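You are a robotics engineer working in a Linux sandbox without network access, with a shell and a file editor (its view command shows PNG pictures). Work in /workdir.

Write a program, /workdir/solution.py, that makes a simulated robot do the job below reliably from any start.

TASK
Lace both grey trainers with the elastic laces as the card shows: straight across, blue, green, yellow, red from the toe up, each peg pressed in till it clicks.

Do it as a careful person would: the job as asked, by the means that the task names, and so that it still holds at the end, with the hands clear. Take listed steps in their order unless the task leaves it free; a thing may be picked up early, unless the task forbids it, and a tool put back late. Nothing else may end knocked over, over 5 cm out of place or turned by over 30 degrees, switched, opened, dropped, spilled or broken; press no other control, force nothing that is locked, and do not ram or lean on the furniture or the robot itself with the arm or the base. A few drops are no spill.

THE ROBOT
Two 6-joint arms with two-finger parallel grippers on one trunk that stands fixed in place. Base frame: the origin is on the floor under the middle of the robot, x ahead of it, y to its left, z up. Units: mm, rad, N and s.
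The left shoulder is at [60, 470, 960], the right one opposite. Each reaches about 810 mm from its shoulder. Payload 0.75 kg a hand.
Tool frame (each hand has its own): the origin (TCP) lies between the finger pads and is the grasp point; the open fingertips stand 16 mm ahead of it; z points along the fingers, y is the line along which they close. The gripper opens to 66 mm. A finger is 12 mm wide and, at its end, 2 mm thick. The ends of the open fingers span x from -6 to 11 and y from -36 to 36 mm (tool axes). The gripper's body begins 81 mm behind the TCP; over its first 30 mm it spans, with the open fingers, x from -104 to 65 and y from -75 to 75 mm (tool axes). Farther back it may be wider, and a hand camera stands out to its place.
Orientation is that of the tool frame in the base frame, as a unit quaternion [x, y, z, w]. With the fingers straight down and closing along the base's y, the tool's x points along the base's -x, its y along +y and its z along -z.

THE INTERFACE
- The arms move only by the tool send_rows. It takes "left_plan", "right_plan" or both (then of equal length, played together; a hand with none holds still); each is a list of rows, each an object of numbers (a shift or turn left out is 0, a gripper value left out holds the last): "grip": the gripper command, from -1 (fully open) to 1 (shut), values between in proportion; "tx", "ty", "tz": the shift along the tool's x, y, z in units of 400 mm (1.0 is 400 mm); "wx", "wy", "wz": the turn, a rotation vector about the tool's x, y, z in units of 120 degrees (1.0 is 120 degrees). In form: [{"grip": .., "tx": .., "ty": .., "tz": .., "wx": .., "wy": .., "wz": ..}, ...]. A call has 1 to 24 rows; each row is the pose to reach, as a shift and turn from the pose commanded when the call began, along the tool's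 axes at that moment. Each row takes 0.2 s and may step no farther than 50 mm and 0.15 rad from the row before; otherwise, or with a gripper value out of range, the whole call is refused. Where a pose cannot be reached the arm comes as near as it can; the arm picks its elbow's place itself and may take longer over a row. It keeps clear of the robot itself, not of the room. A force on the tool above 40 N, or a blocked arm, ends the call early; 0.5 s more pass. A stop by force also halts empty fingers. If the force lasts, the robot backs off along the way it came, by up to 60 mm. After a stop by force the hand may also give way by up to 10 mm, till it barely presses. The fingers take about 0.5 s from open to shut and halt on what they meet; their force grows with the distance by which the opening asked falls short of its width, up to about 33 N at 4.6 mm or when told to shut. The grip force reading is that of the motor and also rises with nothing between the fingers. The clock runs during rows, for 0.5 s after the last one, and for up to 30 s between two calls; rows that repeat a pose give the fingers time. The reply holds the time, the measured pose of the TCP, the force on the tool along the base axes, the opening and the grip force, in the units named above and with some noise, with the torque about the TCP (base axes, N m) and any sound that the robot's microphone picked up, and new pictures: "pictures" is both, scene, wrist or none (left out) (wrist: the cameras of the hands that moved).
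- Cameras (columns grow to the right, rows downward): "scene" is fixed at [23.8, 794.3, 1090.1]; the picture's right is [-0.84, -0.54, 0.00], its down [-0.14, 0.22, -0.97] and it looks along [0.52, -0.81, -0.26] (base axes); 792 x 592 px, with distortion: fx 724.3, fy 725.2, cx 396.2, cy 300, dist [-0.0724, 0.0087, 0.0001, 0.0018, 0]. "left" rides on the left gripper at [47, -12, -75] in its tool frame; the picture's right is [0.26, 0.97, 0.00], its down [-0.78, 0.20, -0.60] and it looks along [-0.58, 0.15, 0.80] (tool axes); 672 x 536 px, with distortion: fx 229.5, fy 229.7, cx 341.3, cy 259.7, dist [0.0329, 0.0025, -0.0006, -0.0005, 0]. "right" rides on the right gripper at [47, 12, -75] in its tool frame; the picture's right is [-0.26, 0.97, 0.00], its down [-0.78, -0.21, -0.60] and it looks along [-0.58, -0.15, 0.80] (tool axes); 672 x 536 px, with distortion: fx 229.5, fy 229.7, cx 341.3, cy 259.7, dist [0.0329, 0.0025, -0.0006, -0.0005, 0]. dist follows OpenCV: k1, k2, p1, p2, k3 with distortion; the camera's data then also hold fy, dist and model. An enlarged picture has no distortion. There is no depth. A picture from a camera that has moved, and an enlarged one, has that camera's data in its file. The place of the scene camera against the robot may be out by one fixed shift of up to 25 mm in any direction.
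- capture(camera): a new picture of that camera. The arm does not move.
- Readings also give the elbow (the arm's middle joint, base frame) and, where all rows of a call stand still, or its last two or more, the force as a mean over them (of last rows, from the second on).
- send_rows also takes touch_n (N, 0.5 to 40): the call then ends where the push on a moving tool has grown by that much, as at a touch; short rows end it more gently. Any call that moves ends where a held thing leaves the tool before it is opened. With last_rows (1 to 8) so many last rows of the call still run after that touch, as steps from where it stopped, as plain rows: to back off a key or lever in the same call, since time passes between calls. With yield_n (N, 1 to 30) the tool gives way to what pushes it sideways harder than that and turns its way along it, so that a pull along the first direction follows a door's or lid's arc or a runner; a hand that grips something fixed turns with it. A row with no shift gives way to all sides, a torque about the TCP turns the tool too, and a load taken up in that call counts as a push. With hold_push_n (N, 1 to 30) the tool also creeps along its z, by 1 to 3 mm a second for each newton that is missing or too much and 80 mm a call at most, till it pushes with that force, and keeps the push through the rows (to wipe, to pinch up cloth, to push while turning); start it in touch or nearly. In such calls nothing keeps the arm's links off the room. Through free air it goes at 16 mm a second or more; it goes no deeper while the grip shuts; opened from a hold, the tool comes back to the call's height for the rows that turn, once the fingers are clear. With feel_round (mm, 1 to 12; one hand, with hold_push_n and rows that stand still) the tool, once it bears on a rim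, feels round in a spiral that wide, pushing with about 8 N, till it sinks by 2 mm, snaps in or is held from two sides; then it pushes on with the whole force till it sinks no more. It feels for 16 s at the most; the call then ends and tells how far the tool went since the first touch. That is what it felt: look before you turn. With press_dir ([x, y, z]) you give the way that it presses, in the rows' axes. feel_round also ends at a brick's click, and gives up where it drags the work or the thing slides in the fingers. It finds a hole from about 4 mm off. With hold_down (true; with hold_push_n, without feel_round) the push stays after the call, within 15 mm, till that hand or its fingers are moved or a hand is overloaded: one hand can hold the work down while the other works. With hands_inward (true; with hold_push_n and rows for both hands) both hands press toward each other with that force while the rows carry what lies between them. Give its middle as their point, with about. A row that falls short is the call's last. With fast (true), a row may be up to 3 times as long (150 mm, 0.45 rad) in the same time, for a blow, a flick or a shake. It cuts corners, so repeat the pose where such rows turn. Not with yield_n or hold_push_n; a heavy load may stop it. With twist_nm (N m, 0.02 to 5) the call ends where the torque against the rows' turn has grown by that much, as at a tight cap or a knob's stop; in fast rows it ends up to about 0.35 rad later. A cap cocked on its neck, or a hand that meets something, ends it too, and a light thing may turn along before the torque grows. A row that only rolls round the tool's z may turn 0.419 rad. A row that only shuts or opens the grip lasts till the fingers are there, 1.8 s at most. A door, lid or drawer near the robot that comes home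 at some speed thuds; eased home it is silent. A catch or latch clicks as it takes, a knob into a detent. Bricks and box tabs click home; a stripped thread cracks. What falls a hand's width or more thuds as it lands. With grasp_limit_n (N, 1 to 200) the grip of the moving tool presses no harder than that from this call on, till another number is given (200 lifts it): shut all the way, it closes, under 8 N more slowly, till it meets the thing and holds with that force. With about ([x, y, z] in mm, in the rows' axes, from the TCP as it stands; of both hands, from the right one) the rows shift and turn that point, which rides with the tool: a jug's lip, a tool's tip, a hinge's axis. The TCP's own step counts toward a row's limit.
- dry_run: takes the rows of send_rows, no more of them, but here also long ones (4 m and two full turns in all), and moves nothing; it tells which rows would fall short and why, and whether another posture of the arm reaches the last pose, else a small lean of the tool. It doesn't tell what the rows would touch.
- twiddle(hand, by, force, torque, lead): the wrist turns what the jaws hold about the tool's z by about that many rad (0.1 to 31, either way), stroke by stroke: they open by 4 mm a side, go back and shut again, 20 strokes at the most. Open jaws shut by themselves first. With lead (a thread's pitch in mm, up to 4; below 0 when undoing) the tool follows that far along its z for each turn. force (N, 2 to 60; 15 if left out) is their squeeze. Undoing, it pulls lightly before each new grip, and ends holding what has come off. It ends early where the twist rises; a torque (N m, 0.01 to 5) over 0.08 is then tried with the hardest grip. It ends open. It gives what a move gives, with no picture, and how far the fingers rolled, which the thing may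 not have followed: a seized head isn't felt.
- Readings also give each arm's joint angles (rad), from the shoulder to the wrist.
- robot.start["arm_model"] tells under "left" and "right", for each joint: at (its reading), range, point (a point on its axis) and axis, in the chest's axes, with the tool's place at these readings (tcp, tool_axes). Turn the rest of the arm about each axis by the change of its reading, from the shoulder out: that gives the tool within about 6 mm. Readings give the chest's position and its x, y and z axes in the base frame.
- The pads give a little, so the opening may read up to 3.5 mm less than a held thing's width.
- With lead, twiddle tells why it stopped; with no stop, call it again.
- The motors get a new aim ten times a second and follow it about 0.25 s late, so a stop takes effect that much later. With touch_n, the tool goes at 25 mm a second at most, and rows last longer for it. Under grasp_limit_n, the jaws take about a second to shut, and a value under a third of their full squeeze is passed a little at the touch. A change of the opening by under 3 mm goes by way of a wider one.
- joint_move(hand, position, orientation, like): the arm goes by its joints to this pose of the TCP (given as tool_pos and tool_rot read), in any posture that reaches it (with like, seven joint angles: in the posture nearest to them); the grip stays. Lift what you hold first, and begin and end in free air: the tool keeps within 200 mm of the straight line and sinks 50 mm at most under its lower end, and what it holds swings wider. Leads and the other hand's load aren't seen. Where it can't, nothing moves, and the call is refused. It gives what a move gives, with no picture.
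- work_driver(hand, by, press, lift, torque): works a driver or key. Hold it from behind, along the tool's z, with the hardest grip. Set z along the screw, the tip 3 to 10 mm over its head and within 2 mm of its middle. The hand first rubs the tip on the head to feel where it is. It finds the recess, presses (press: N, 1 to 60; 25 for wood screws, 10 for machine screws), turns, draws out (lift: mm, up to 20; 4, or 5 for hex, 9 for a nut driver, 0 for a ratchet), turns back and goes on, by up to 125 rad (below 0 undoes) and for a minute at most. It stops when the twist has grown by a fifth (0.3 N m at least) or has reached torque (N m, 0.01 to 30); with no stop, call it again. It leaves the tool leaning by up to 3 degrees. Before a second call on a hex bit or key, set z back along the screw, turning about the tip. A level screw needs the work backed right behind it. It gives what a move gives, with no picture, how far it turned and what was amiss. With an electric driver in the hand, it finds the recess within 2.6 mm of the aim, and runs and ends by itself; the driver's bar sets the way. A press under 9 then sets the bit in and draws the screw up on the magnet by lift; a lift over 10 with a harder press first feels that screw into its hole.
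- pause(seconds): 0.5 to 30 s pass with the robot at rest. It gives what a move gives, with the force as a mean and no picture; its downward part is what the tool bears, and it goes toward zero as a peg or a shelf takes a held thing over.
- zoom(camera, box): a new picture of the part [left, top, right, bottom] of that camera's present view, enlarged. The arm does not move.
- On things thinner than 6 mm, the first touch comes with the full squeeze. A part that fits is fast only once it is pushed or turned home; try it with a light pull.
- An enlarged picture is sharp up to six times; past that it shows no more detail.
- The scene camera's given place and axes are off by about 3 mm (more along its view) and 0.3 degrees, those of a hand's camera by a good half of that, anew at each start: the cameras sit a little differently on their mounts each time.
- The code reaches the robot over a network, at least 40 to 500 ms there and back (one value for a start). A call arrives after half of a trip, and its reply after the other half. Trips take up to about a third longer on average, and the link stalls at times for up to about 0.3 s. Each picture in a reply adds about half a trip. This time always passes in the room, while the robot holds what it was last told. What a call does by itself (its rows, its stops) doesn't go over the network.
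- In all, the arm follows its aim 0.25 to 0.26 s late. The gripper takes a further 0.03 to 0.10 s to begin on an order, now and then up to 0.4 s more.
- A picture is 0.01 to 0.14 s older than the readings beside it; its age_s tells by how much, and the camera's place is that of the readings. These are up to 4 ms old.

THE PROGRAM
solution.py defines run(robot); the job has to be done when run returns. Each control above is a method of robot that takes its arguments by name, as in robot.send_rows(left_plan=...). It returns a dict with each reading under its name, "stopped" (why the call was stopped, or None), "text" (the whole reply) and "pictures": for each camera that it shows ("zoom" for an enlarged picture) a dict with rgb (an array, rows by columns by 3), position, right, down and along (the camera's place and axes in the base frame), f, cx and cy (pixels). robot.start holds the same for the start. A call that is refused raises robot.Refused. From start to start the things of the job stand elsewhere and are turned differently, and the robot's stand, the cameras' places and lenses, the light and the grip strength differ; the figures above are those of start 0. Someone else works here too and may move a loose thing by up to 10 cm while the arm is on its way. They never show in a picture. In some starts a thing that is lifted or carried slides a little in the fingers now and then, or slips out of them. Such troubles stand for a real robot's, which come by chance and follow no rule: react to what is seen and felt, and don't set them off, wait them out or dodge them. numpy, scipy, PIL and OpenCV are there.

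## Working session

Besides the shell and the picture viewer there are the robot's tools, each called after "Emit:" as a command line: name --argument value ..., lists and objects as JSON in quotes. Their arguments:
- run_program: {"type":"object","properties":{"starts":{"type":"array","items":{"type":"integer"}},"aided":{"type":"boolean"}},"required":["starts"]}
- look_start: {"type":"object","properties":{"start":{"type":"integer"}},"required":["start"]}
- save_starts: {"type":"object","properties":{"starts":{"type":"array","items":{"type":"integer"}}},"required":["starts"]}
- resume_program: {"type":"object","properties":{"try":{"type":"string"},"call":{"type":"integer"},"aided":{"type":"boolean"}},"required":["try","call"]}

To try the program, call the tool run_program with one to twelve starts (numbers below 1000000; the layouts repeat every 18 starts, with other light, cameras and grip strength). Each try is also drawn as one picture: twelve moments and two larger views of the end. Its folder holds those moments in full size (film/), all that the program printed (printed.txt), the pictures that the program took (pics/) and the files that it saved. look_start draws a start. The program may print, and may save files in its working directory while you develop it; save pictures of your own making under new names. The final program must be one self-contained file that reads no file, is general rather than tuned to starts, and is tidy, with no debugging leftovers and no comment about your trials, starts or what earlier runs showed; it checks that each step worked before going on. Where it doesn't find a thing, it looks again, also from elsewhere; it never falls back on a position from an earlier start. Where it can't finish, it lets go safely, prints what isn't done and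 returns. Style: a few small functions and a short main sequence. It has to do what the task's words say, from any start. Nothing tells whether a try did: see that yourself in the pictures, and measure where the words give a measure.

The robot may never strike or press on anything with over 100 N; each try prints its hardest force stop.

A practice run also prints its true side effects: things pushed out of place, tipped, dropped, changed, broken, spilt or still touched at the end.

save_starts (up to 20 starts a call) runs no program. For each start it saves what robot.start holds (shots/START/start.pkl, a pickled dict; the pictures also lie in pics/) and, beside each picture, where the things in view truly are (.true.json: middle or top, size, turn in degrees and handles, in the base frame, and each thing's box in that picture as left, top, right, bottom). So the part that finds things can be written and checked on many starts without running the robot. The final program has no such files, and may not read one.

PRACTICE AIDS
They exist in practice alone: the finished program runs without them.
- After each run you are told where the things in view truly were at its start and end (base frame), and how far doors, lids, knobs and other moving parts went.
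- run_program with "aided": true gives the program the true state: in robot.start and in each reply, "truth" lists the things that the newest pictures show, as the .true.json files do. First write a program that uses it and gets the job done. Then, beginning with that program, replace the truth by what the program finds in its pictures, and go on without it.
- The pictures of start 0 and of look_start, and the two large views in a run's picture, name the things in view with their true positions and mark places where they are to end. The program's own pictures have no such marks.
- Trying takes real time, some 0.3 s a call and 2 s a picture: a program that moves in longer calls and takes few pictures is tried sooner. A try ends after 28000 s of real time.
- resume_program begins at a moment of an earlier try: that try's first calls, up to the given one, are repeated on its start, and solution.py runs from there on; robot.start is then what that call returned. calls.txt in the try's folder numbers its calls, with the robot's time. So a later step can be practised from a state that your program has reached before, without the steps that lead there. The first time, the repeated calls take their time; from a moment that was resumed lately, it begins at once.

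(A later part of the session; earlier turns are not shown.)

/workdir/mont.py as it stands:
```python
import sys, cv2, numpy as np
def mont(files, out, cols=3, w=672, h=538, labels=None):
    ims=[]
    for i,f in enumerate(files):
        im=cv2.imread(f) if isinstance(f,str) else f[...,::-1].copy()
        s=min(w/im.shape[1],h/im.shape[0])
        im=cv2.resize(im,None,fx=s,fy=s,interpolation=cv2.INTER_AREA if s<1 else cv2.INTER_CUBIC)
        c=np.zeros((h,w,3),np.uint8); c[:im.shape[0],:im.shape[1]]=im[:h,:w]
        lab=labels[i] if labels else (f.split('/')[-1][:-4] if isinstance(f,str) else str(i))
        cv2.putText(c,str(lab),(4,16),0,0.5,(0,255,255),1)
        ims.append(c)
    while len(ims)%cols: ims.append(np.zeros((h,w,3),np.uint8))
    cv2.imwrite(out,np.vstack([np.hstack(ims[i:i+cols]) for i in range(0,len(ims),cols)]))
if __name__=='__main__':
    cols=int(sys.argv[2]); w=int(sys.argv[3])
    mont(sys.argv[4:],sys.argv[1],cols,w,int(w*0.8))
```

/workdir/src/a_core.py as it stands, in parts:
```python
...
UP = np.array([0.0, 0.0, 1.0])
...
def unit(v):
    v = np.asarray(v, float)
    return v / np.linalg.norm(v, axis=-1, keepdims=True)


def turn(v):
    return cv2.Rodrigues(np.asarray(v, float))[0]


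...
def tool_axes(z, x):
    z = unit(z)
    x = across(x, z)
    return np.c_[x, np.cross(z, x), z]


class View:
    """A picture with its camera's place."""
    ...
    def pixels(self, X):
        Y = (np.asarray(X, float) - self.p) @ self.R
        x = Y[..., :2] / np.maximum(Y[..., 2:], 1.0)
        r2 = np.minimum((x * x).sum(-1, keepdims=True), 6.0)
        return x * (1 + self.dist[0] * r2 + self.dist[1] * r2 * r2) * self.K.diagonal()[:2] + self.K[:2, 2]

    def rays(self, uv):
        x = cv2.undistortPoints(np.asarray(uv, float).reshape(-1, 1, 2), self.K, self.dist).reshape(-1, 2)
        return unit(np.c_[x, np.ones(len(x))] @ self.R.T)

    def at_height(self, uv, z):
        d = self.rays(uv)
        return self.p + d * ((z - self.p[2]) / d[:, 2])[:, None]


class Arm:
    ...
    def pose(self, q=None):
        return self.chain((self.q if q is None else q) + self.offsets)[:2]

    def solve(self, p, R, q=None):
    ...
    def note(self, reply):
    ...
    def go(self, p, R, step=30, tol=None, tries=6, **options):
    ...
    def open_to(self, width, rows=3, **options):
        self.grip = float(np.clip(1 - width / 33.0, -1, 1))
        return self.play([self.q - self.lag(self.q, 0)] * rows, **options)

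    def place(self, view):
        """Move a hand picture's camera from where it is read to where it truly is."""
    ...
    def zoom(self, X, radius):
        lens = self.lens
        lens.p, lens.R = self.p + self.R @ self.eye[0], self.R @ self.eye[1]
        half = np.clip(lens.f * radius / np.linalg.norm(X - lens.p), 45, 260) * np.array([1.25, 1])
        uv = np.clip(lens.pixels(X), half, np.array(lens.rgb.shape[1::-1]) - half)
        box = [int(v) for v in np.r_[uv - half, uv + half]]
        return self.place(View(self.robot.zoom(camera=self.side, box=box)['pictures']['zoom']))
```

```bash
cd /workdir; cat > src/b_peg.py <<'EOF'


CIRCLE = np.c_[np.cos(np.arange(48) * np.pi / 24), np.sin(np.arange(48) * np.pi / 24)]


def lathe(profile):
    return np.vstack([np.c_[r * CIRCLE, np.full(len(CIRCLE), z)] for r, z in profile])


def head_shape(half=6.0, top=1.4, foot=0.6):
    t = np.linspace(0, np.pi / 2, 4)
    return lathe([(6 - e + e * np.cos(a), s * (half - e + e * np.sin(a))) for s, e in ((-1, top), (1, foot)) for a in t])


HEAD = head_shape()
PIN = lathe([(1.8, 6.0), (1.8, 11.8), (0.7, 14.0)])
PIN_TIP = 14.0


def sample(img, uv):
    uv = np.asarray(uv, np.float32)
    out = cv2.remap(img, uv.reshape(-1, uv.shape[-2], 2), None, cv2.INTER_LINEAR, borderMode=cv2.BORDER_REPLICATE)
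    return out.reshape(uv.shape[:-1] + img.shape[2:])


def colour_mask(rgb, colour):
    r, g, b = cv2.split(cv2.GaussianBlur(rgb.astype(np.float32), (0, 0), 0.8) + 3)
    if colour == 'blue':
        return (b > 1.6 * r) & (b > 1.15 * g) & (b > 25)
    if colour == 'green':
        return (g > 1.45 * r) & (g > 1.35 * b) & (g > 22)
    if colour == 'yellow':
        return (g > 3.0 * b) & (g > 0.5 * r) & (r > 0.9 * g) & (r > 35)
    return (r > 2.7 * g) & (r > 2.2 * b) & (r > 30)


def outline(view, shape, centre, axis, count=80):
    """Evenly spread points on the outline of a turned shape: in space, in the picture, and their normals."""
    X = centre + shape @ tool_axes(axis, np.eye(3)[np.abs(axis).argmin()]).T
    uv = view.pixels(X)
    hull = cv2.convexHull(uv.astype(np.float32), returnPoints=False)[:, 0]
    hull = np.r_[hull, hull[0]]
    edges = np.diff(uv[hull], axis=0)
    run = np.r_[0, np.cumsum(np.linalg.norm(edges, axis=1))]
    s = (np.arange(count) + 0.5) / count * run[-1]
    X = np.stack([np.interp(s, run, X[hull, k]) for k in range(3)], 1)
    return X, view.pixels(X), unit(edges[np.searchsorted(run, s) - 1])[:, ::-1] * [1, -1]


def edge_offsets(view, mask, uv, normals, span):
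    """How far outside each outline point the coloured patch ends, in pixels (nan where it doesn't)."""
    steps = np.arange(-span - 4, span + 4.1, 0.5)
    where = uv[:, None] + steps[:, None] * normals[:, None]
    inside = sample(mask, where)
    drop = (inside[:, :-16] + inside[:, 4:-12] - inside[:, 12:-4] - inside[:, 16:]) / 2 + 0.5 * (inside[:, 7:-9] - inside[:, 9:-7])
    k = (drop - 0.2 * np.abs(steps[8:-8]) / span).argmax(1)
    rows = np.arange(len(k))
    colours = sample(view.float, where)[rows[:, None], k[:, None] + np.arange(17)]
    slope = np.linalg.norm(colours[:, 2:] - colours[:, :-2], axis=2)
    weight = np.maximum(slope - 0.6 * slope.max(1, keepdims=True), 0) + 1e-9
    found = steps[k + 8] + (weight * np.arange(-3.5, 3.6, 0.5)).sum(1) / weight.sum(1)
    size = np.array(mask.shape[::-1])
    return np.where((drop[rows, k] > 0.9) & ((uv > 4) & (uv < size - 5)).all(1), found, np.nan)


def fit_head(views, colour, centre, axis, shape=None, prior=None, hidden=None, spans=(2.5, 1.5, 1.0, 0.6, 0.4, 0.4, 0.3, 0.3)):
    """Fit the peg's head to its outlines. Gives middle, axis and the share of the outline that fits."""
    shape = HEAD if shape is None else shape
    for view in views:
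        if getattr(view, 'colour', None) != colour:
            view.float, view.mask, view.colour = view.rgb.astype(np.float32), colour_mask(view.rgb, colour).astype(np.float32), colour
    for span in spans:
        A, b, good = [], [], []
        for view in views:
            X, uv, normals = outline(view, shape, centre, axis)
            scale = view.f / ((centre - view.p) @ view.R[:, 2])
            miss = edge_offsets(view, view.mask, uv, normals, np.ceil(span * scale) + 1) / scale
            if hidden is not None:
                miss[hidden(view, X)] = np.nan
            ok = np.isfinite(miss)
            n = np.stack([((view.pixels(X + 0.1 * e) - uv) * normals).sum(1) for e in np.eye(3)], 1) * 10 / scale
            w = 1 / np.sqrt(1 + (miss[ok] / (0.25 * span)) ** 2) / (0.3 * span)
            A.append(np.c_[n, np.cross(X - centre, n)][ok] * w[:, None])
            b.append(miss[ok] * w)
            good.append(np.exp(-(np.nan_to_num(miss, nan=9) / 0.2) ** 2))
        A.append(np.diag([0.15] * 3 + [4] * 3))
        b.append(np.zeros(6))
        if prior is not None:
            rows, wanted = prior(centre, axis)
            A.append(rows)
            b.append(wanted)
        step = np.linalg.lstsq(np.vstack(A), np.concatenate(b), rcond=None)[0]
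        centre, axis = centre + step[:3], turn(step[3:]) @ axis
    return centre, axis, np.mean(good)
EOF
cat > dev.py <<'EOF'
import pickle,sys,glob,json,os
exec(open('/workdir/src/a_core.py').read()); exec(open('/workdir/src/b_peg.py').read())
from mont import mont
np.set_printoptions(suppress=True,linewidth=200,precision=2)
class Fake:
    def __init__(s,n): s.start=pickle.load(open(f'/workdir/shots/{n}/start.pkl','rb'))
def draw_peg(view,c,a,im=None,col=(255,0,255)):
    im=view.rgb.copy() if im is None else im
    for sh,n in ((HEAD,60),(PIN,30)):
        for u in outline(view,sh,c,a,n)[1]: cv2.circle(im,(int(u[0]*16),int(u[1]*16)),16,col,-1,cv2.LINE_AA,4)
    return im
def crop(im,view,c,r=22):
    u=view.pixels(c); h=int(r*view.f/((c-view.p)@view.R[:,2]))
    return cv2.getRectSubPix(im,(int(2.5*h),2*h),(float(u[0]),float(u[1])))
EOF
cat > t5.py <<'EOF'
from dev import *
A=Arm(Fake(0),'left'); A.offsets=np.array([0.0, 1.3, -3.4, 16.3, -6.7, 40.5])/1000; A.mount=np.array([0.8,0.9,-2.0,.0004,-.0008,-.0007])
print(A.eye)
log=pickle.load(open('runs/007_start0/log.pkl','rb'))[-4:]
views=[A.place(View(z['pictures']['zoom'])) for r,z in log]
ims=[]
for v in views:
    m=colour_mask(v.rgb,'yellow'); d=cv2.distanceTransform(m.astype(np.uint8),cv2.DIST_L2,5); y,x=np.unravel_index(d.argmax(),d.shape)
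    c=v.at_height([x,y],746)[0]
    for sh in [(6,1.4,.6),(6.25,1.4,.6),(6.5,1.4,.6),(6,1.0,.6),(6,1.4,.3)]:
        c1,a1,q=fit_head([v],'yellow',c,unit([1,0.2,0]),head_shape(*sh)); print(sh,c1,a1,round(q,2))
    c1,a1,q=fit_head([v],'yellow',c,unit([1,0.2,0]))
    print('   flipped',fit_head([v],'yellow',c,-unit([1,0.2,0])))
    ims.append(crop(draw_peg(v,c1,a1),v,c1,17))
mont(ims,'v/a.png',4,480,384)
EOF
python3 t5.py
```

```text
(array([ 46.8 , -12.29, -74.87]), array([[ 0.26, -0.78, -0.58],
       [ 0.97,  0.21,  0.15],
       [-0.  , -0.6 ,  0.8 ]]))
(6, 1.4, 0.6) [394.44 295.15 745.  ] [ 0.99  0.15 -0.  ] 0.92
(6.25, 1.4, 0.6) [395.15 295.28 743.31] [0.99 0.15 0.04] 0.85
(6.5, 1.4, 0.6) [395.57 295.33 742.25] [0.98 0.14 0.1 ] 0.69
(6, 1.0, 0.6) [394.84 295.22 744.24] [ 0.99  0.15 -0.  ] 0.91
(6, 1.4, 0.3) [394.65 295.19 744.36] [0.99 0.15 0.  ] 0.91
   flipped (array([394.82, 295.21, 744.9 ]), array([-0.99, -0.15,  0.02]), np.float64(0.8408808568694113))
(6, 1.4, 0.6) [394.28 294.74 744.95] [0.99 0.15 0.01] 0.7
(6.25, 1.4, 0.6) [394.56 294.24 743.42] [0.99 0.16 0.05] 0.57
(6.5, 1.4, 0.6) [394.96 294.26 743.56] [0.96 0.22 0.18] 0.53
(6, 1.0, 0.6) [394.54 294.69 744.6 ] [0.98 0.17 0.06] 0.7
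(6, 1.4, 0.3) [394.28 294.73 744.95] [0.99 0.16 0.03] 0.69
   flipped (array([394.59, 294.78, 744.92]), array([-0.98, -0.17, -0.06]), np.float64(0.7686867614126449))
(6, 1.4, 0.6) [394.5  295.19 744.98] [ 0.99  0.16 -0.  ] 0.84
(6.25, 1.4, 0.6) [395.2  295.41 744.46] [ 0.99  0.16 -0.05] 0.83
(6.5, 1.4, 0.6) [395.39 295.45 744.37] [ 0.98  0.18 -0.11] 0.82
(6, 1.0, 0.6) [395.13 295.36 744.6 ] [ 0.99  0.16 -0.02] 0.84
(6, 1.4, 0.3) [394.81 295.31 744.66] [ 0.99  0.16 -0.02] 0.85
   flipped (array([394.98, 295.24, 745.04]), array([-0.99, -0.15,  0.01]), np.float64(0.8052129856262814))
(6, 1.4, 0.6) [397.24 293.81 746.57] [ 0.99  0.15 -0.01] 0.87
(6.25, 1.4, 0.6) [397.99 293.59 746.06] [ 0.99  0.11 -0.07] 0.84
(6.5, 1.4, 0.6) [398.02 293.63 746.12] [ 0.99  0.06 -0.15] 0.78
(6, 1.0, 0.6) [397.84 293.68 746.23] [ 0.99  0.13 -0.04] 0.87
(6, 1.4, 0.3) [397.52 293.67 746.31] [ 0.99  0.13 -0.03] 0.87
   flipped (array([397.63, 293.95, 746.67]), array([-0.99, -0.14,  0.03]), np.float64(0.83854074516165))
```

View /workdir/v/a.png

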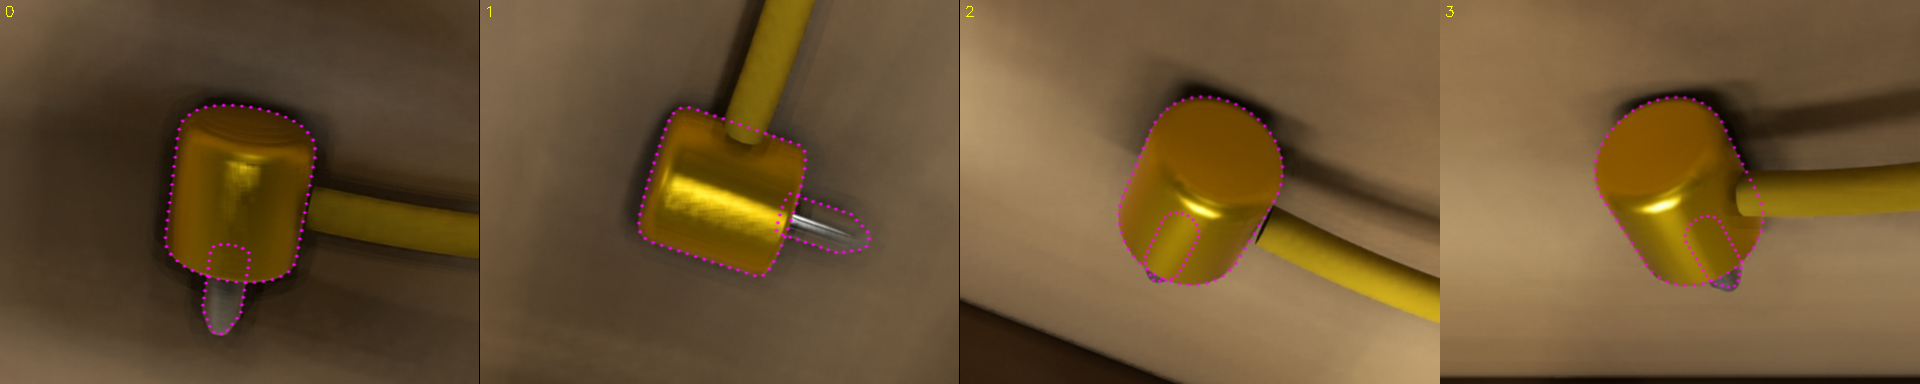

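```bash
cd /workdir; cat > t6.py <<'EOF'
from dev import *
A=Arm(Fake(0),'left'); A.offsets=np.array([0.0, 1.3, -3.4, 16.3, -6.7, 40.5])/1000; A.mount=np.array([0.8,0.9,-2.0,.0004,-.0008,-.0007])
log=dict(pickle.load(open('runs/003_start0/log.pkl','rb')))
v=A.place(View(log['pegz']['pictures']['zoom']))
p,R=v.tool; o=R.T@(v.p-p)
for uv in [(83.5,88),(79,162),(579,216),(549,276),(0,93),(0,300),(671,318),(612,537),(671,420)]:
    d=R.T@v.rays(uv)[0]
    print(uv,'z16',o+d*(16-o[2])/d[2], 'y33',o+d*(np.sign(d[1]-.1)*33-o[1])/d[1])
v2=A.place(View(log['shutz']['pictures']['zoom']))
mont([v.rgb,v2.rgb],'v/a.png',2,672,538)
im=cv2.imread('v/a.png'); cv2.imwrite('v/a.png',(255*(im/255.)**0.55).astype(np.uint8))
EOF
python3 t6.py
```

```text
(83.5, 88) z16 [  8.8  -32.53  16.  ] y33 [  7.94 -33.    18.08]
(79, 162) z16 [ -1.05 -32.41  16.  ] y33 [ -2.41 -33.    18.59]
(579, 216) z16 [ 8.33 32.85 16.  ] y33 [ 8.2  33.   16.31]
(549, 276) z16 [-1.48 32.92 16.  ] y33 [-1.57 33.   16.17]
(0, 93) z16 [  5.58 -42.25  16.  ] y33 [ 18.18 -33.   -11.84]
(0, 300) z16 [-25.67 -42.01  16.  ] y33 [ -4.1  -33.   -11.33]
(671, 318) z16 [-3.6  53.29 16.  ] y33 [ 12.46  33.   -13.14]
(612, 537) z16 [-51.25  67.97  16.  ] y33 [ -7.69  33.   -24.92]
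(671, 420) z16 [-21.93  63.61  16.  ] y33 [  6.45  33.   -21.91]
```

View /workdir/v/a.png

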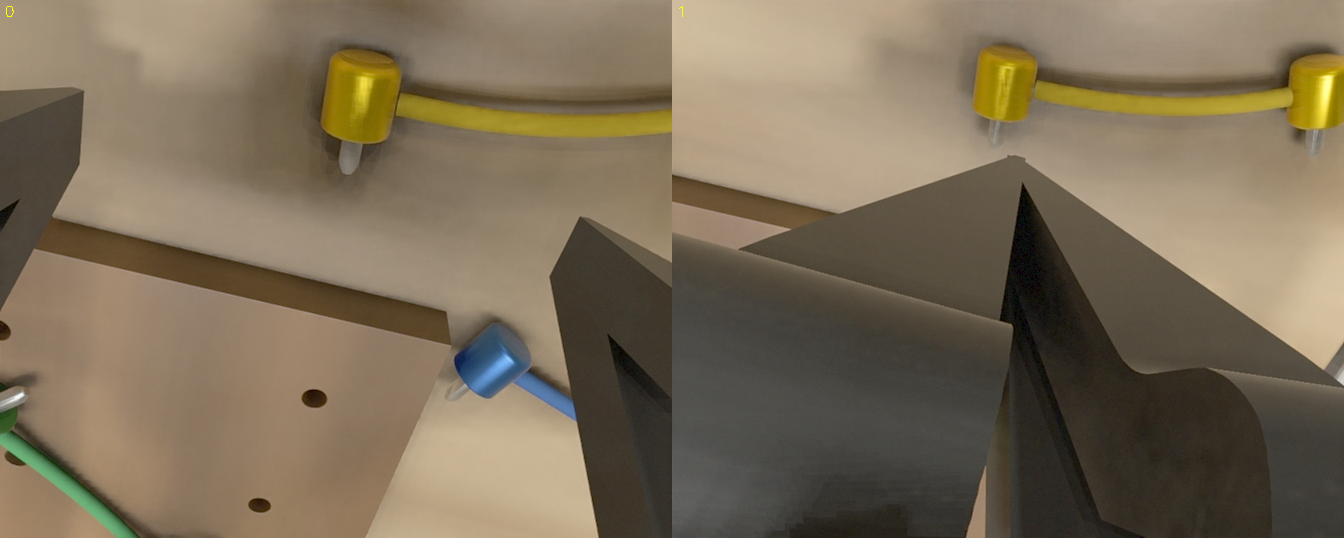

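```bash
cd /workdir
cat > exp_common.py <<'EOF'

import pickle
np.set_printoptions(suppress=True, linewidth=200, precision=2)
LOG = []
def start0(robot):
    A = Arm(robot, 'left'); A.offsets = np.array([0.0, 1.3, -3.4, 16.3, -6.7, 40.5]) / 1000; A.mount = np.array([0.8, 0.9, -2.0, .0004, -.0008, -.0007]); A.note(robot.start)
    return A
def scene(robot, X, h=50):
    S = View(pickle.load(open('/workdir/shots/0/start.pkl', 'rb'))['pictures']['scene']) if 'scene' not in robot.start['pictures'] else View(robot.start['pictures']['scene'])
    uv = np.clip(S.pixels(X) + [12, 5], [h * 1.33, h], [791 - h * 1.33, 591 - h])
    r = robot.zoom(camera='scene', box=[int(uv[0] - h * 1.33), int(uv[1] - h), int(uv[0] + h * 1.33), int(uv[1] + h)])
    return r
def tell(A, tag):
    t = [l for l in A.reply['text'].split('\n') if not l.startswith(('left_', 'right_', 'chest', 'time_s', 'left joints', 'right joints'))]
    print(tag, A.reply['time_s'], 'w', A.width, A.reply[A.side + '_grip_force'], 'F', A.force, t)
def truth(r, colour):
    for t in r.get('truth', []):
        if colour in t['name'] and t['centre'][1] > 60: print('    ', {k: v for k, v in t.items() if k in ('name', 'centre', 'yaw', 'tilt', 'corners')})
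def put(A, X, R, pad, **kw):
    return A.go(X - R @ np.array(pad, float), R, **kw)
EOF
cat > exp.py <<'EOF'
def run(robot):
    A = start0(robot)
    c, a = np.array([394.4, 295.1, 745.0]), unit([.99, .15, 0])
    # head, closing along the cord
    beta = np.radians(38)
    R = tool_axes(-UP * np.cos(beta) + a * np.sin(beta), -a)
    R = tool_axes(-UP * np.cos(beta) + a * np.sin(beta), a)
    print(A.solve(c, R))
    R2 = tool_axes(-UP * np.cos(beta) + a * np.sin(beta), -a)
    print(A.solve(c, R2))
    R = R2
    pad = [3.6, 0, 16]
    A.open_to(22)
    put(A, c + [0, 0, 90], R, pad)
    put(A, c - R[:, 2] * 25, R, pad, tol=0.6)
    v = A.zoom(c, 25); c, a, q = fit_head([v], 'yellow', c, a); print(c, a, q)
    for d in (-3, 1.5):
        put(A, c + R[:, 2] * d, R, pad, step=4, tol=0.6); tell(A, 'down')
        v = A.zoom(c, 40); print(fit_head([v], 'yellow', c, a)); r = scene(robot, c); truth(r, 'yellow')
    A.open_to(0, 5); tell(A, 'shut')
    v = A.zoom(c, 40); r = scene(robot, c); truth(r, 'yellow')
    A.go(A.p + [0, 0, 20], A.R, step=5); tell(A, 'up'); r = scene(robot, c + [0, 10, 10]); truth(r, 'yellow')
    A.go(A.p + [0, 0, 70], A.R, step=10); tell(A, 'up'); r = scene(robot, c + [0, 10, 70]); truth(r, 'yellow')
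    v = A.zoom(c + [0, 0, 90], 50)
    A.go(A.p + [0, 0, 30], tool_axes(-UP * np.cos(.6) - a * np.sin(.6), -a), step=10); tell(A, 'turn'); r = scene(robot, A.p - [0, 0, 20]); truth(r, 'yellow')
    v = A.zoom(A.p + 16 * A.R[:, 2], 50)
EOF
cat > mk.sh <<'EOF'
cat src/*.py exp_common.py exp.py > solution.py
EOF
sh mk.sh
```

```text
(no output)
```

Emit:
run_program --starts '[0]' --aided true

```text
start 0: the program ran to its end; ended at 38 s after 40 calls; force stops 0; side effects: tie yellow left b is still touched; picture: runs/009_start0/film.png
truly, at the start (base frame, mm): blue elastic lace middle [446.0, 368.0, 744.0]; blue lace peg middle [440.0, 340.0, 746.0], turned 69.0 degrees; blue lace peg middle [458.0, 393.0, 746.0], turned -107.0 degrees; blue elastic lace middle [472.0, -139.0, 747.0]; blue lace peg middle [496.0, -154.0, 746.0], turned 150.0 degrees; blue lace peg middle [445.0, -137.0, 746.0], turned -9.0 degrees; green elastic lace middle [496.0, 265.0, 756.0]; green lace peg middle [512.0, 291.0, 758.0], turned -127.0 degrees; green lace peg middle [473.0, 245.0, 758.0], turned 46.0 degrees; green elastic lace middle [407.0, -194.0, 744.0]; green lace peg middle [419.0, -221.0, 746.0], turned 113.0 degrees; green lace peg middle [411.0, -164.0, 746.0], turned -96.0 degrees; yellow elastic lace middle [385.0, 328.0, 748.0]; yellow lace peg middle [378.0, 360.0, 746.0], turned -65.0 degrees; yellow lace peg middle [396.0, 298.0, 746.0], turned 99.0 degrees; yellow elastic lace middle [554.0, -94.0, 746.0]
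truly, at the end (base frame, mm): blue elastic lace middle [446.0, 368.0, 744.0]; blue lace peg middle [440.0, 340.0, 746.0], turned 69.0 degrees; blue lace peg middle [458.0, 393.0, 746.0], turned -107.0 degrees; blue elastic lace middle [472.0, -139.0, 747.0]; blue lace peg middle [496.0, -154.0, 746.0], turned 150.0 degrees; blue lace peg middle [445.0, -137.0, 746.0], turned -9.0 degrees; green elastic lace middle [496.0, 265.0, 756.0]; green lace peg middle [512.0, 291.0, 758.0], turned -127.0 degrees; green lace peg middle [473.0, 245.0, 758.0], turned 46.0 degrees; green elastic lace middle [407.0, -194.0, 744.0]; green lace peg middle [419.0, -221.0, 746.0], turned 113.0 degrees; green lace peg middle [411.0, -164.0, 746.0], turned -96.0 degrees; yellow elastic lace middle [367.0, 311.0, 846.0]; yellow lace peg middle [364.0, 317.0, 816.0], turned -54.0 degrees; yellow lace peg middle [381.0, 293.0, 861.0], turned 126.0 degrees; yellow elastic lace middle [554.0, -94.0, 746.0]
 99.0, 'tilt': 90}
      err [-0.63 -2.16  0.51] [  4.6  -1.3   2.1 -12.4  -0.   14. ]
      err [-0.34 -2.04  0.24] [ 4.9  0.1 -2.2  3.6 -0.  -3. ]
      err [-0.34 -2.22  0.2 ] [ 4.7  0.1 -2.1  1.6 -0.9 -2. ]
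      err [-0.35 -2.18  0.47] [ 4.6 -1.  -1.6  1.7 -1.1 -0. ]
      err [ 1.12 -0.94  1.01] [-0.9 -1.7 -0.6 -9.5 -0.2  2. ]
      err [ 0.67 -0.4   0.33] [ 1.   0.6 -3.6  8.7  1.8 -7. ]
down 26.3 w 21.8 0.1 F [ 2.9 -2.4 -4.1] []
(array([399.66, 297.4 , 744.2 ]), array([ 0.94,  0.25, -0.23]), np.float64(0.5666737633600054))
     {'name': 'yellow elastic lace', 'centre': [387.0, 329.0, 743.0], 'corners': [[377.0, 352.0, 745.0], [395.0, 305.0, 743.0], [395.0, 305.0, 743.0], [377.0, 352.0, 745.0]]}
     {'name': 'yellow lace peg', 'centre': [378.0, 360.0, 746.0], 'yaw': -68.0, 'tilt': 90}
     {'name': 'yellow lace peg', 'centre': [401.0, 300.0, 746.0], 'yaw': 106.0, 'tilt': 90}
shut 28.6 w 10.4 33.0 F [-2.1  1.1 -0.7] []
     {'name': 'yellow elastic lace', 'centre': [387.0, 328.0, 743.0], 'corners': [[377.0, 351.0, 745.0], [397.0, 304.0, 743.0], [397.0, 304.0, 743.0], [377.0, 351.0, 745.0]]}
     {'name': 'yellow lace peg', 'centre': [379.0, 359.0, 746.0], 'yaw': -67.0, 'tilt': 90}
     {'name': 'yellow lace peg', 'centre': [402.0, 299.0, 746.0], 'yaw': 99.0, 'tilt': 90}
up 30.9 w 10.4 32.9 F [ 2.8 -3.  -5.6] []
     {'name': 'yellow elastic lace', 'centre': [390.0, 326.0, 754.0], 'corners': [[380.0, 349.0, 747.0], [397.0, 303.0, 763.0], [397.0, 303.0, 763.0], [380.0, 349.0, 747.0]]}
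     {'name': 'yellow lace peg', 'centre': [381.0, 356.0, 746.0], 'yaw': -63.0, 'tilt': 90}
     {'name': 'yellow lace peg', 'centre': [402.0, 298.0, 766.0], 'yaw': 99.0, 'tilt': 90}
up 33.5 w 10.4 33.0 F [ 0.4  0.3 -4.1] []
     {'name': 'yellow elastic lace', 'centre': [395.0, 315.0, 812.0], 'corners': [[394.0, 322.0, 788.0], [397.0, 302.0, 834.0], [397.0, 302.0, 834.0], [394.0, 322.0, 788.0]]}
     {'name': 'yellow lace peg', 'centre': [398.0, 323.0, 781.0], 'yaw': -75.0, 'tilt': 89}
     {'name': 'yellow lace peg', 'centre': [401.0, 297.0, 837.0], 'yaw': 99.0, 'tilt': 90}
turn 37.2 w 10.4 32.9 F [-6.8  2.7  0.5] []
     {'name': 'yellow elastic lace', 'centre': [367.0, 312.0, 846.0], 'corners': [[362.0, 319.0, 823.0], [376.0, 298.0, 864.0], [376.0, 298.0, 864.0], [362.0, 319.0, 823.0]]}
     {'name': 'yellow lace peg', 'centre': [364.0, 318.0, 816.0], 'yaw': -56.0, 'tilt': 80}
     {'name': 'yellow lace peg', 'centre': [381.0, 293.0, 861.0], 'yaw': 126.0, 'tilt': 19}
```

```bash
cd /workdir; head -24 runs/009_start0/printed.txt | cut -c1-150; python3 mont.py v/a.png 4 480 $(ls runs/009_start0/pics/*zoom.png)
```

```text
[ 0.74  0.52  2.33 -1.89  0.53 -0.5 ]
[ 0.74  0.52  2.33 -1.88  0.53  2.64]
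      err [ 1.08 -1.52  1.44] [ -1.7  -4.4  -4.5   9.6  -5.2 -13. ]
      err [ 0.97 -1.32  0.89] [-1.8 -2.6 -4.2  6.7 -5.1 -8. ]
      err [ 0.73 -1.09  0.77] [-1.8 -2.7 -3.4  6.7 -5.1 -8. ]
      err [ 0.58 -1.02  0.7 ] [-1.7 -2.7 -3.   6.7 -5.1 -8. ]
      err [ 0.58 -0.8   0.72] [-1.2 -2.4 -2.8  6.8 -3.4 -8. ]
      err [ 0.51 -0.72  0.64] [-1.2 -2.2 -2.6  6.8 -3.4 -8. ]
[395.36 295.32 744.45] [0.99 0.16 0.03] 0.7712452204229358
      err [ 0.38 -1.63  0.21] [-0.3 -1.  -3.2  2.5 -5.8 -4.2]
      err [ 0.9  -1.2   0.13] [-0.3  0.9 -3.2 -2.5 -1.8  0.8]
      err [ 0.31 -0.7  -0.15] [-0.2  0.8 -1.6 -1.6 -1.8  0.8]
      err [ 0.33 -0.61 -0.01] [-0.2  0.3 -1.8  0.3 -1.7 -2.2]
      err [ 0.39 -0.72  0.18] [-0.   0.1 -0.3 -6.8 -0.7  5.8]
      err [ 0.36 -0.52  0.2 ] [-0.4 -0.1  0.5 -8.6 -0.4  7.8]
down 19.4 w 22.0 0.1 F [-1.9  2.4 -0.3] []
(array([397.57, 295.13, 744.47]), array([0.99, 0.15, 0.05]), np.float64(0.7055201125753514))
     {'name': 'yellow elastic lace', 'centre': [386.0, 328.0, 745.0], 'corners': [[377.0, 352.0, 746.0], [393.0, 303.0, 746.0], [393.0, 303.0, 746.0],
     {'name': 'yellow lace peg', 'centre': [378.0, 360.0, 746.0], 'yaw': -67.0, 'tilt': 90}
     {'name': 'yellow lace peg', 'centre': [398.0, 297.0, 746.0], 'yaw': 99.0, 'tilt': 90}
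      err [-0.63 -2.16  0.51] [  4.6  -1.3   2.1 -12.4  -0.   14. ]
      err [-0.34 -2.04  0.24] [ 4.9  0.1 -2.2  3.6 -0.  -3. ]
      err [-0.34 -2.22  0.2 ] [ 4.7  0.1 -2.1  1.6 -0.9 -2. ]
      err [-0.35 -2.18  0.47] [ 4.6 -1.  -1.6  1.7 -1.1 -0. ]
```

View /workdir/v/a.png

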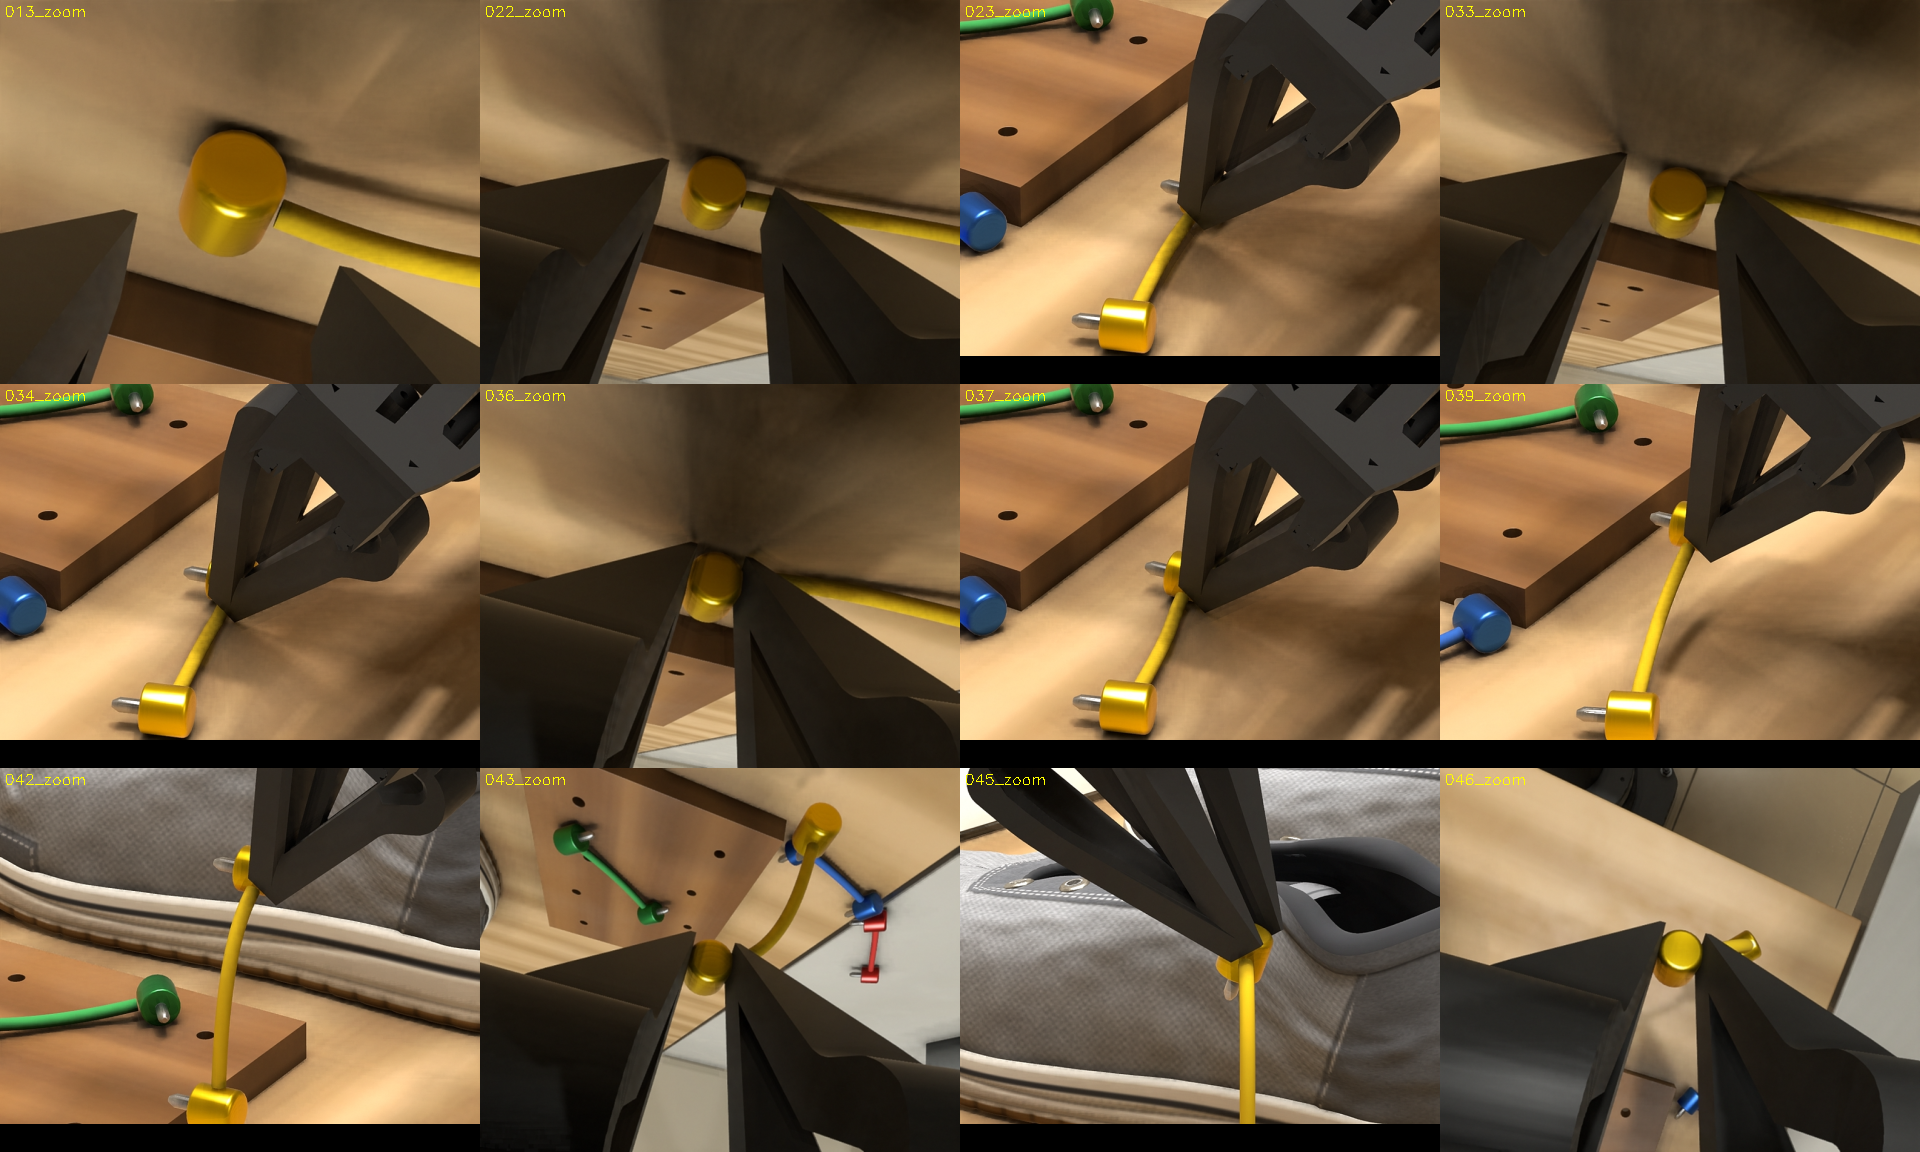

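```bash
cd /workdir; cat > t7.py <<'EOF'
from dev import *
m,log=pickle.load(open('runs/005_start0/log.pkl','rb'))
ba=pickle.load(open('v/ba0.pkl','rb')); dets=pickle.load(open('v/dets.pkl','rb'))
M={}
for side in ('left','right'):
    A=Arm(Fake(0),side); X,N,poses,obs=ba[side]
    V={i:A.place(View(log[i][4]['pictures']['zoom'])) for i in poses}
    def setcal(x):
        A.offsets=np.r_[0,x[:5]]; A.mount=x[5:11]
        for v in V.values():
            p,R=A.pose(v.q); v.p,v.R=p+R@(A.eye[0]+A.mount[:3]),R@turn(A.mount[3:])@A.eye[1]
    def res(x):
        setcal(x); Y=x[11:].reshape(8,3)
        return np.r_[np.concatenate([(V[i].pixels(Y[k])-u)/V[i].f*180/0.15 for i,k,u in obs]),x[:5]/[.005,.005,.04,.04,.04],x[5:8]/1.5,x[8:11]/.003]
    s=least_squares(res,np.r_[np.zeros(11),X.ravel()],x_scale='jac'); setcal(s.x); X=s.x[11:].reshape(8,3)
    print(side,s.fun.std(),A.offsets*1000,A.mount*[1,1,1,1e3,1e3,1e3])
    N=[]
    for k in range(8):
        def res(x):
            n=unit(np.r_[x[:2],1]); B=tool_axes(n,np.array([1.,0,0]))[:,:2].T; r=[]
            for i,kk,u in obs:
                if kk==k:
                    U=V[i].pixels(X[k]+x[2]*CIRCLE@B); U-=U.mean(0); E=[d[1] for d in dets[i] if np.allclose(d[0],u)][0]
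                    r.append((np.linalg.norm(U@np.linalg.inv(E).T,axis=1)-1)*np.linalg.norm(U,axis=1))
            return np.concatenate(r)
        s=min((least_squares(res,[0.2,y,2.2],loss='soft_l1',f_scale=0.3) for y in (-.4,0,.4)),key=lambda s:s.cost); N.append(unit(np.r_[s.x[:2],1]))
    N=np.array(N); print(np.c_[X,N])
    o=X.mean(0); f=(X[0]+X[1]-X[6]-X[7])*[1,1,0]; Rm=tool_axes(UP,f)
    M[side]=((X-o*[1,1,0])@Rm,N@Rm); print(np.c_[M[side][0],M[side][1],np.degrees(np.arccos(M[side][1][:,2]))]); print(np.linalg.norm(X[::2]-X[1::2],axis=1))
mir=M['right'][0][[1,0,3,2,5,4,7,6]]*[1,-1,1]; L=M['left'][0]
r,rs=Rotation.align_vectors(L-L.mean(0),mir-mir.mean(0)); print('mirror',np.degrees(r.as_rotvec()),rs/8**.5)
EOF
python3 t7.py
```

```text
left 0.8294351074123447 [ 0.    4.59 -4.17 16.69 -5.51 40.74] [ 0.87  0.95 -2.52  0.8  -1.42 -0.45]
[[558.79 162.99 809.92   0.32  -0.05   0.95]
 [558.45 111.67 809.73   0.32   0.03   0.95]
 [533.81 165.11 814.99   0.23   0.12   0.97]
 [533.6  110.3  814.76   0.22  -0.15   0.96]
 [509.13 166.43 819.9    0.26   0.2    0.95]
 [509.13 109.22 819.46  -0.98  -0.2    0.03]
 [484.03 167.77 824.48   0.18   0.36   0.91]
 [484.2  108.13 823.43   0.14  -0.53   0.84]]
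[[ 37.19  25.6  809.92   0.32  -0.04   0.95  18.69]
 [ 37.28 -25.72 809.73   0.32   0.03   0.95  18.58]
 [ 12.18  27.51 814.99   0.23   0.12   0.97  15.2 ]
 [ 12.44 -27.3  814.76   0.22  -0.15   0.96  15.29]
 [-12.5   28.63 819.9    0.26   0.2    0.95  18.88]
 [-12.02 -28.58 819.46  -0.98  -0.21   0.03  88.24]
 [-37.61  29.76 824.48   0.18   0.37   0.91  24.08]
 [-36.95 -29.89 823.43   0.14  -0.53   0.84  33.15]]
[51.32 54.81 57.21 59.66]
right 1.1171073532940214 [  0.     2.35   1.74  75.77 -19.56   2.73] [-1.2  -0.28  0.22 -0.05  0.13  0.01]
[[549.65   5.69 809.55   0.31  -0.03   0.95]
 [551.05 -45.51 809.48   0.31   0.05   0.95]
 [524.85   6.58 814.6    0.2    0.13   0.97]
 [526.15 -48.14 814.6    0.22  -0.12   0.97]
 [500.4    7.16 819.32   0.22   0.25   0.94]
 [501.53 -49.95 819.51   0.27  -0.19   0.94]
 [475.51   7.88 823.13  -0.27   0.67   0.69]
 [476.54 -51.77 824.05   0.22  -0.36   0.91]]
[[ 37.16  25.69 809.55   0.31  -0.04   0.95  17.98]
 [ 37.16 -25.53 809.48   0.31   0.04   0.95  17.99]
 [ 12.39  27.25 814.6    0.2    0.13   0.97  13.93]
 [ 12.19 -27.47 814.6    0.22  -0.13   0.97  14.74]
 [-12.03  28.51 819.32   0.22   0.24   0.94  19.26]
 [-12.47 -28.62 819.51   0.26  -0.2    0.94  19.23]
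 [-36.9   29.91 823.13  -0.25   0.68   0.69  46.5 ]
 [-37.5  -29.75 824.05   0.21  -0.37   0.91  24.99]]
[51.21 54.73 57.13 59.67]
mirror [0.21 0.02 0.02] 0.09452770235092829
```

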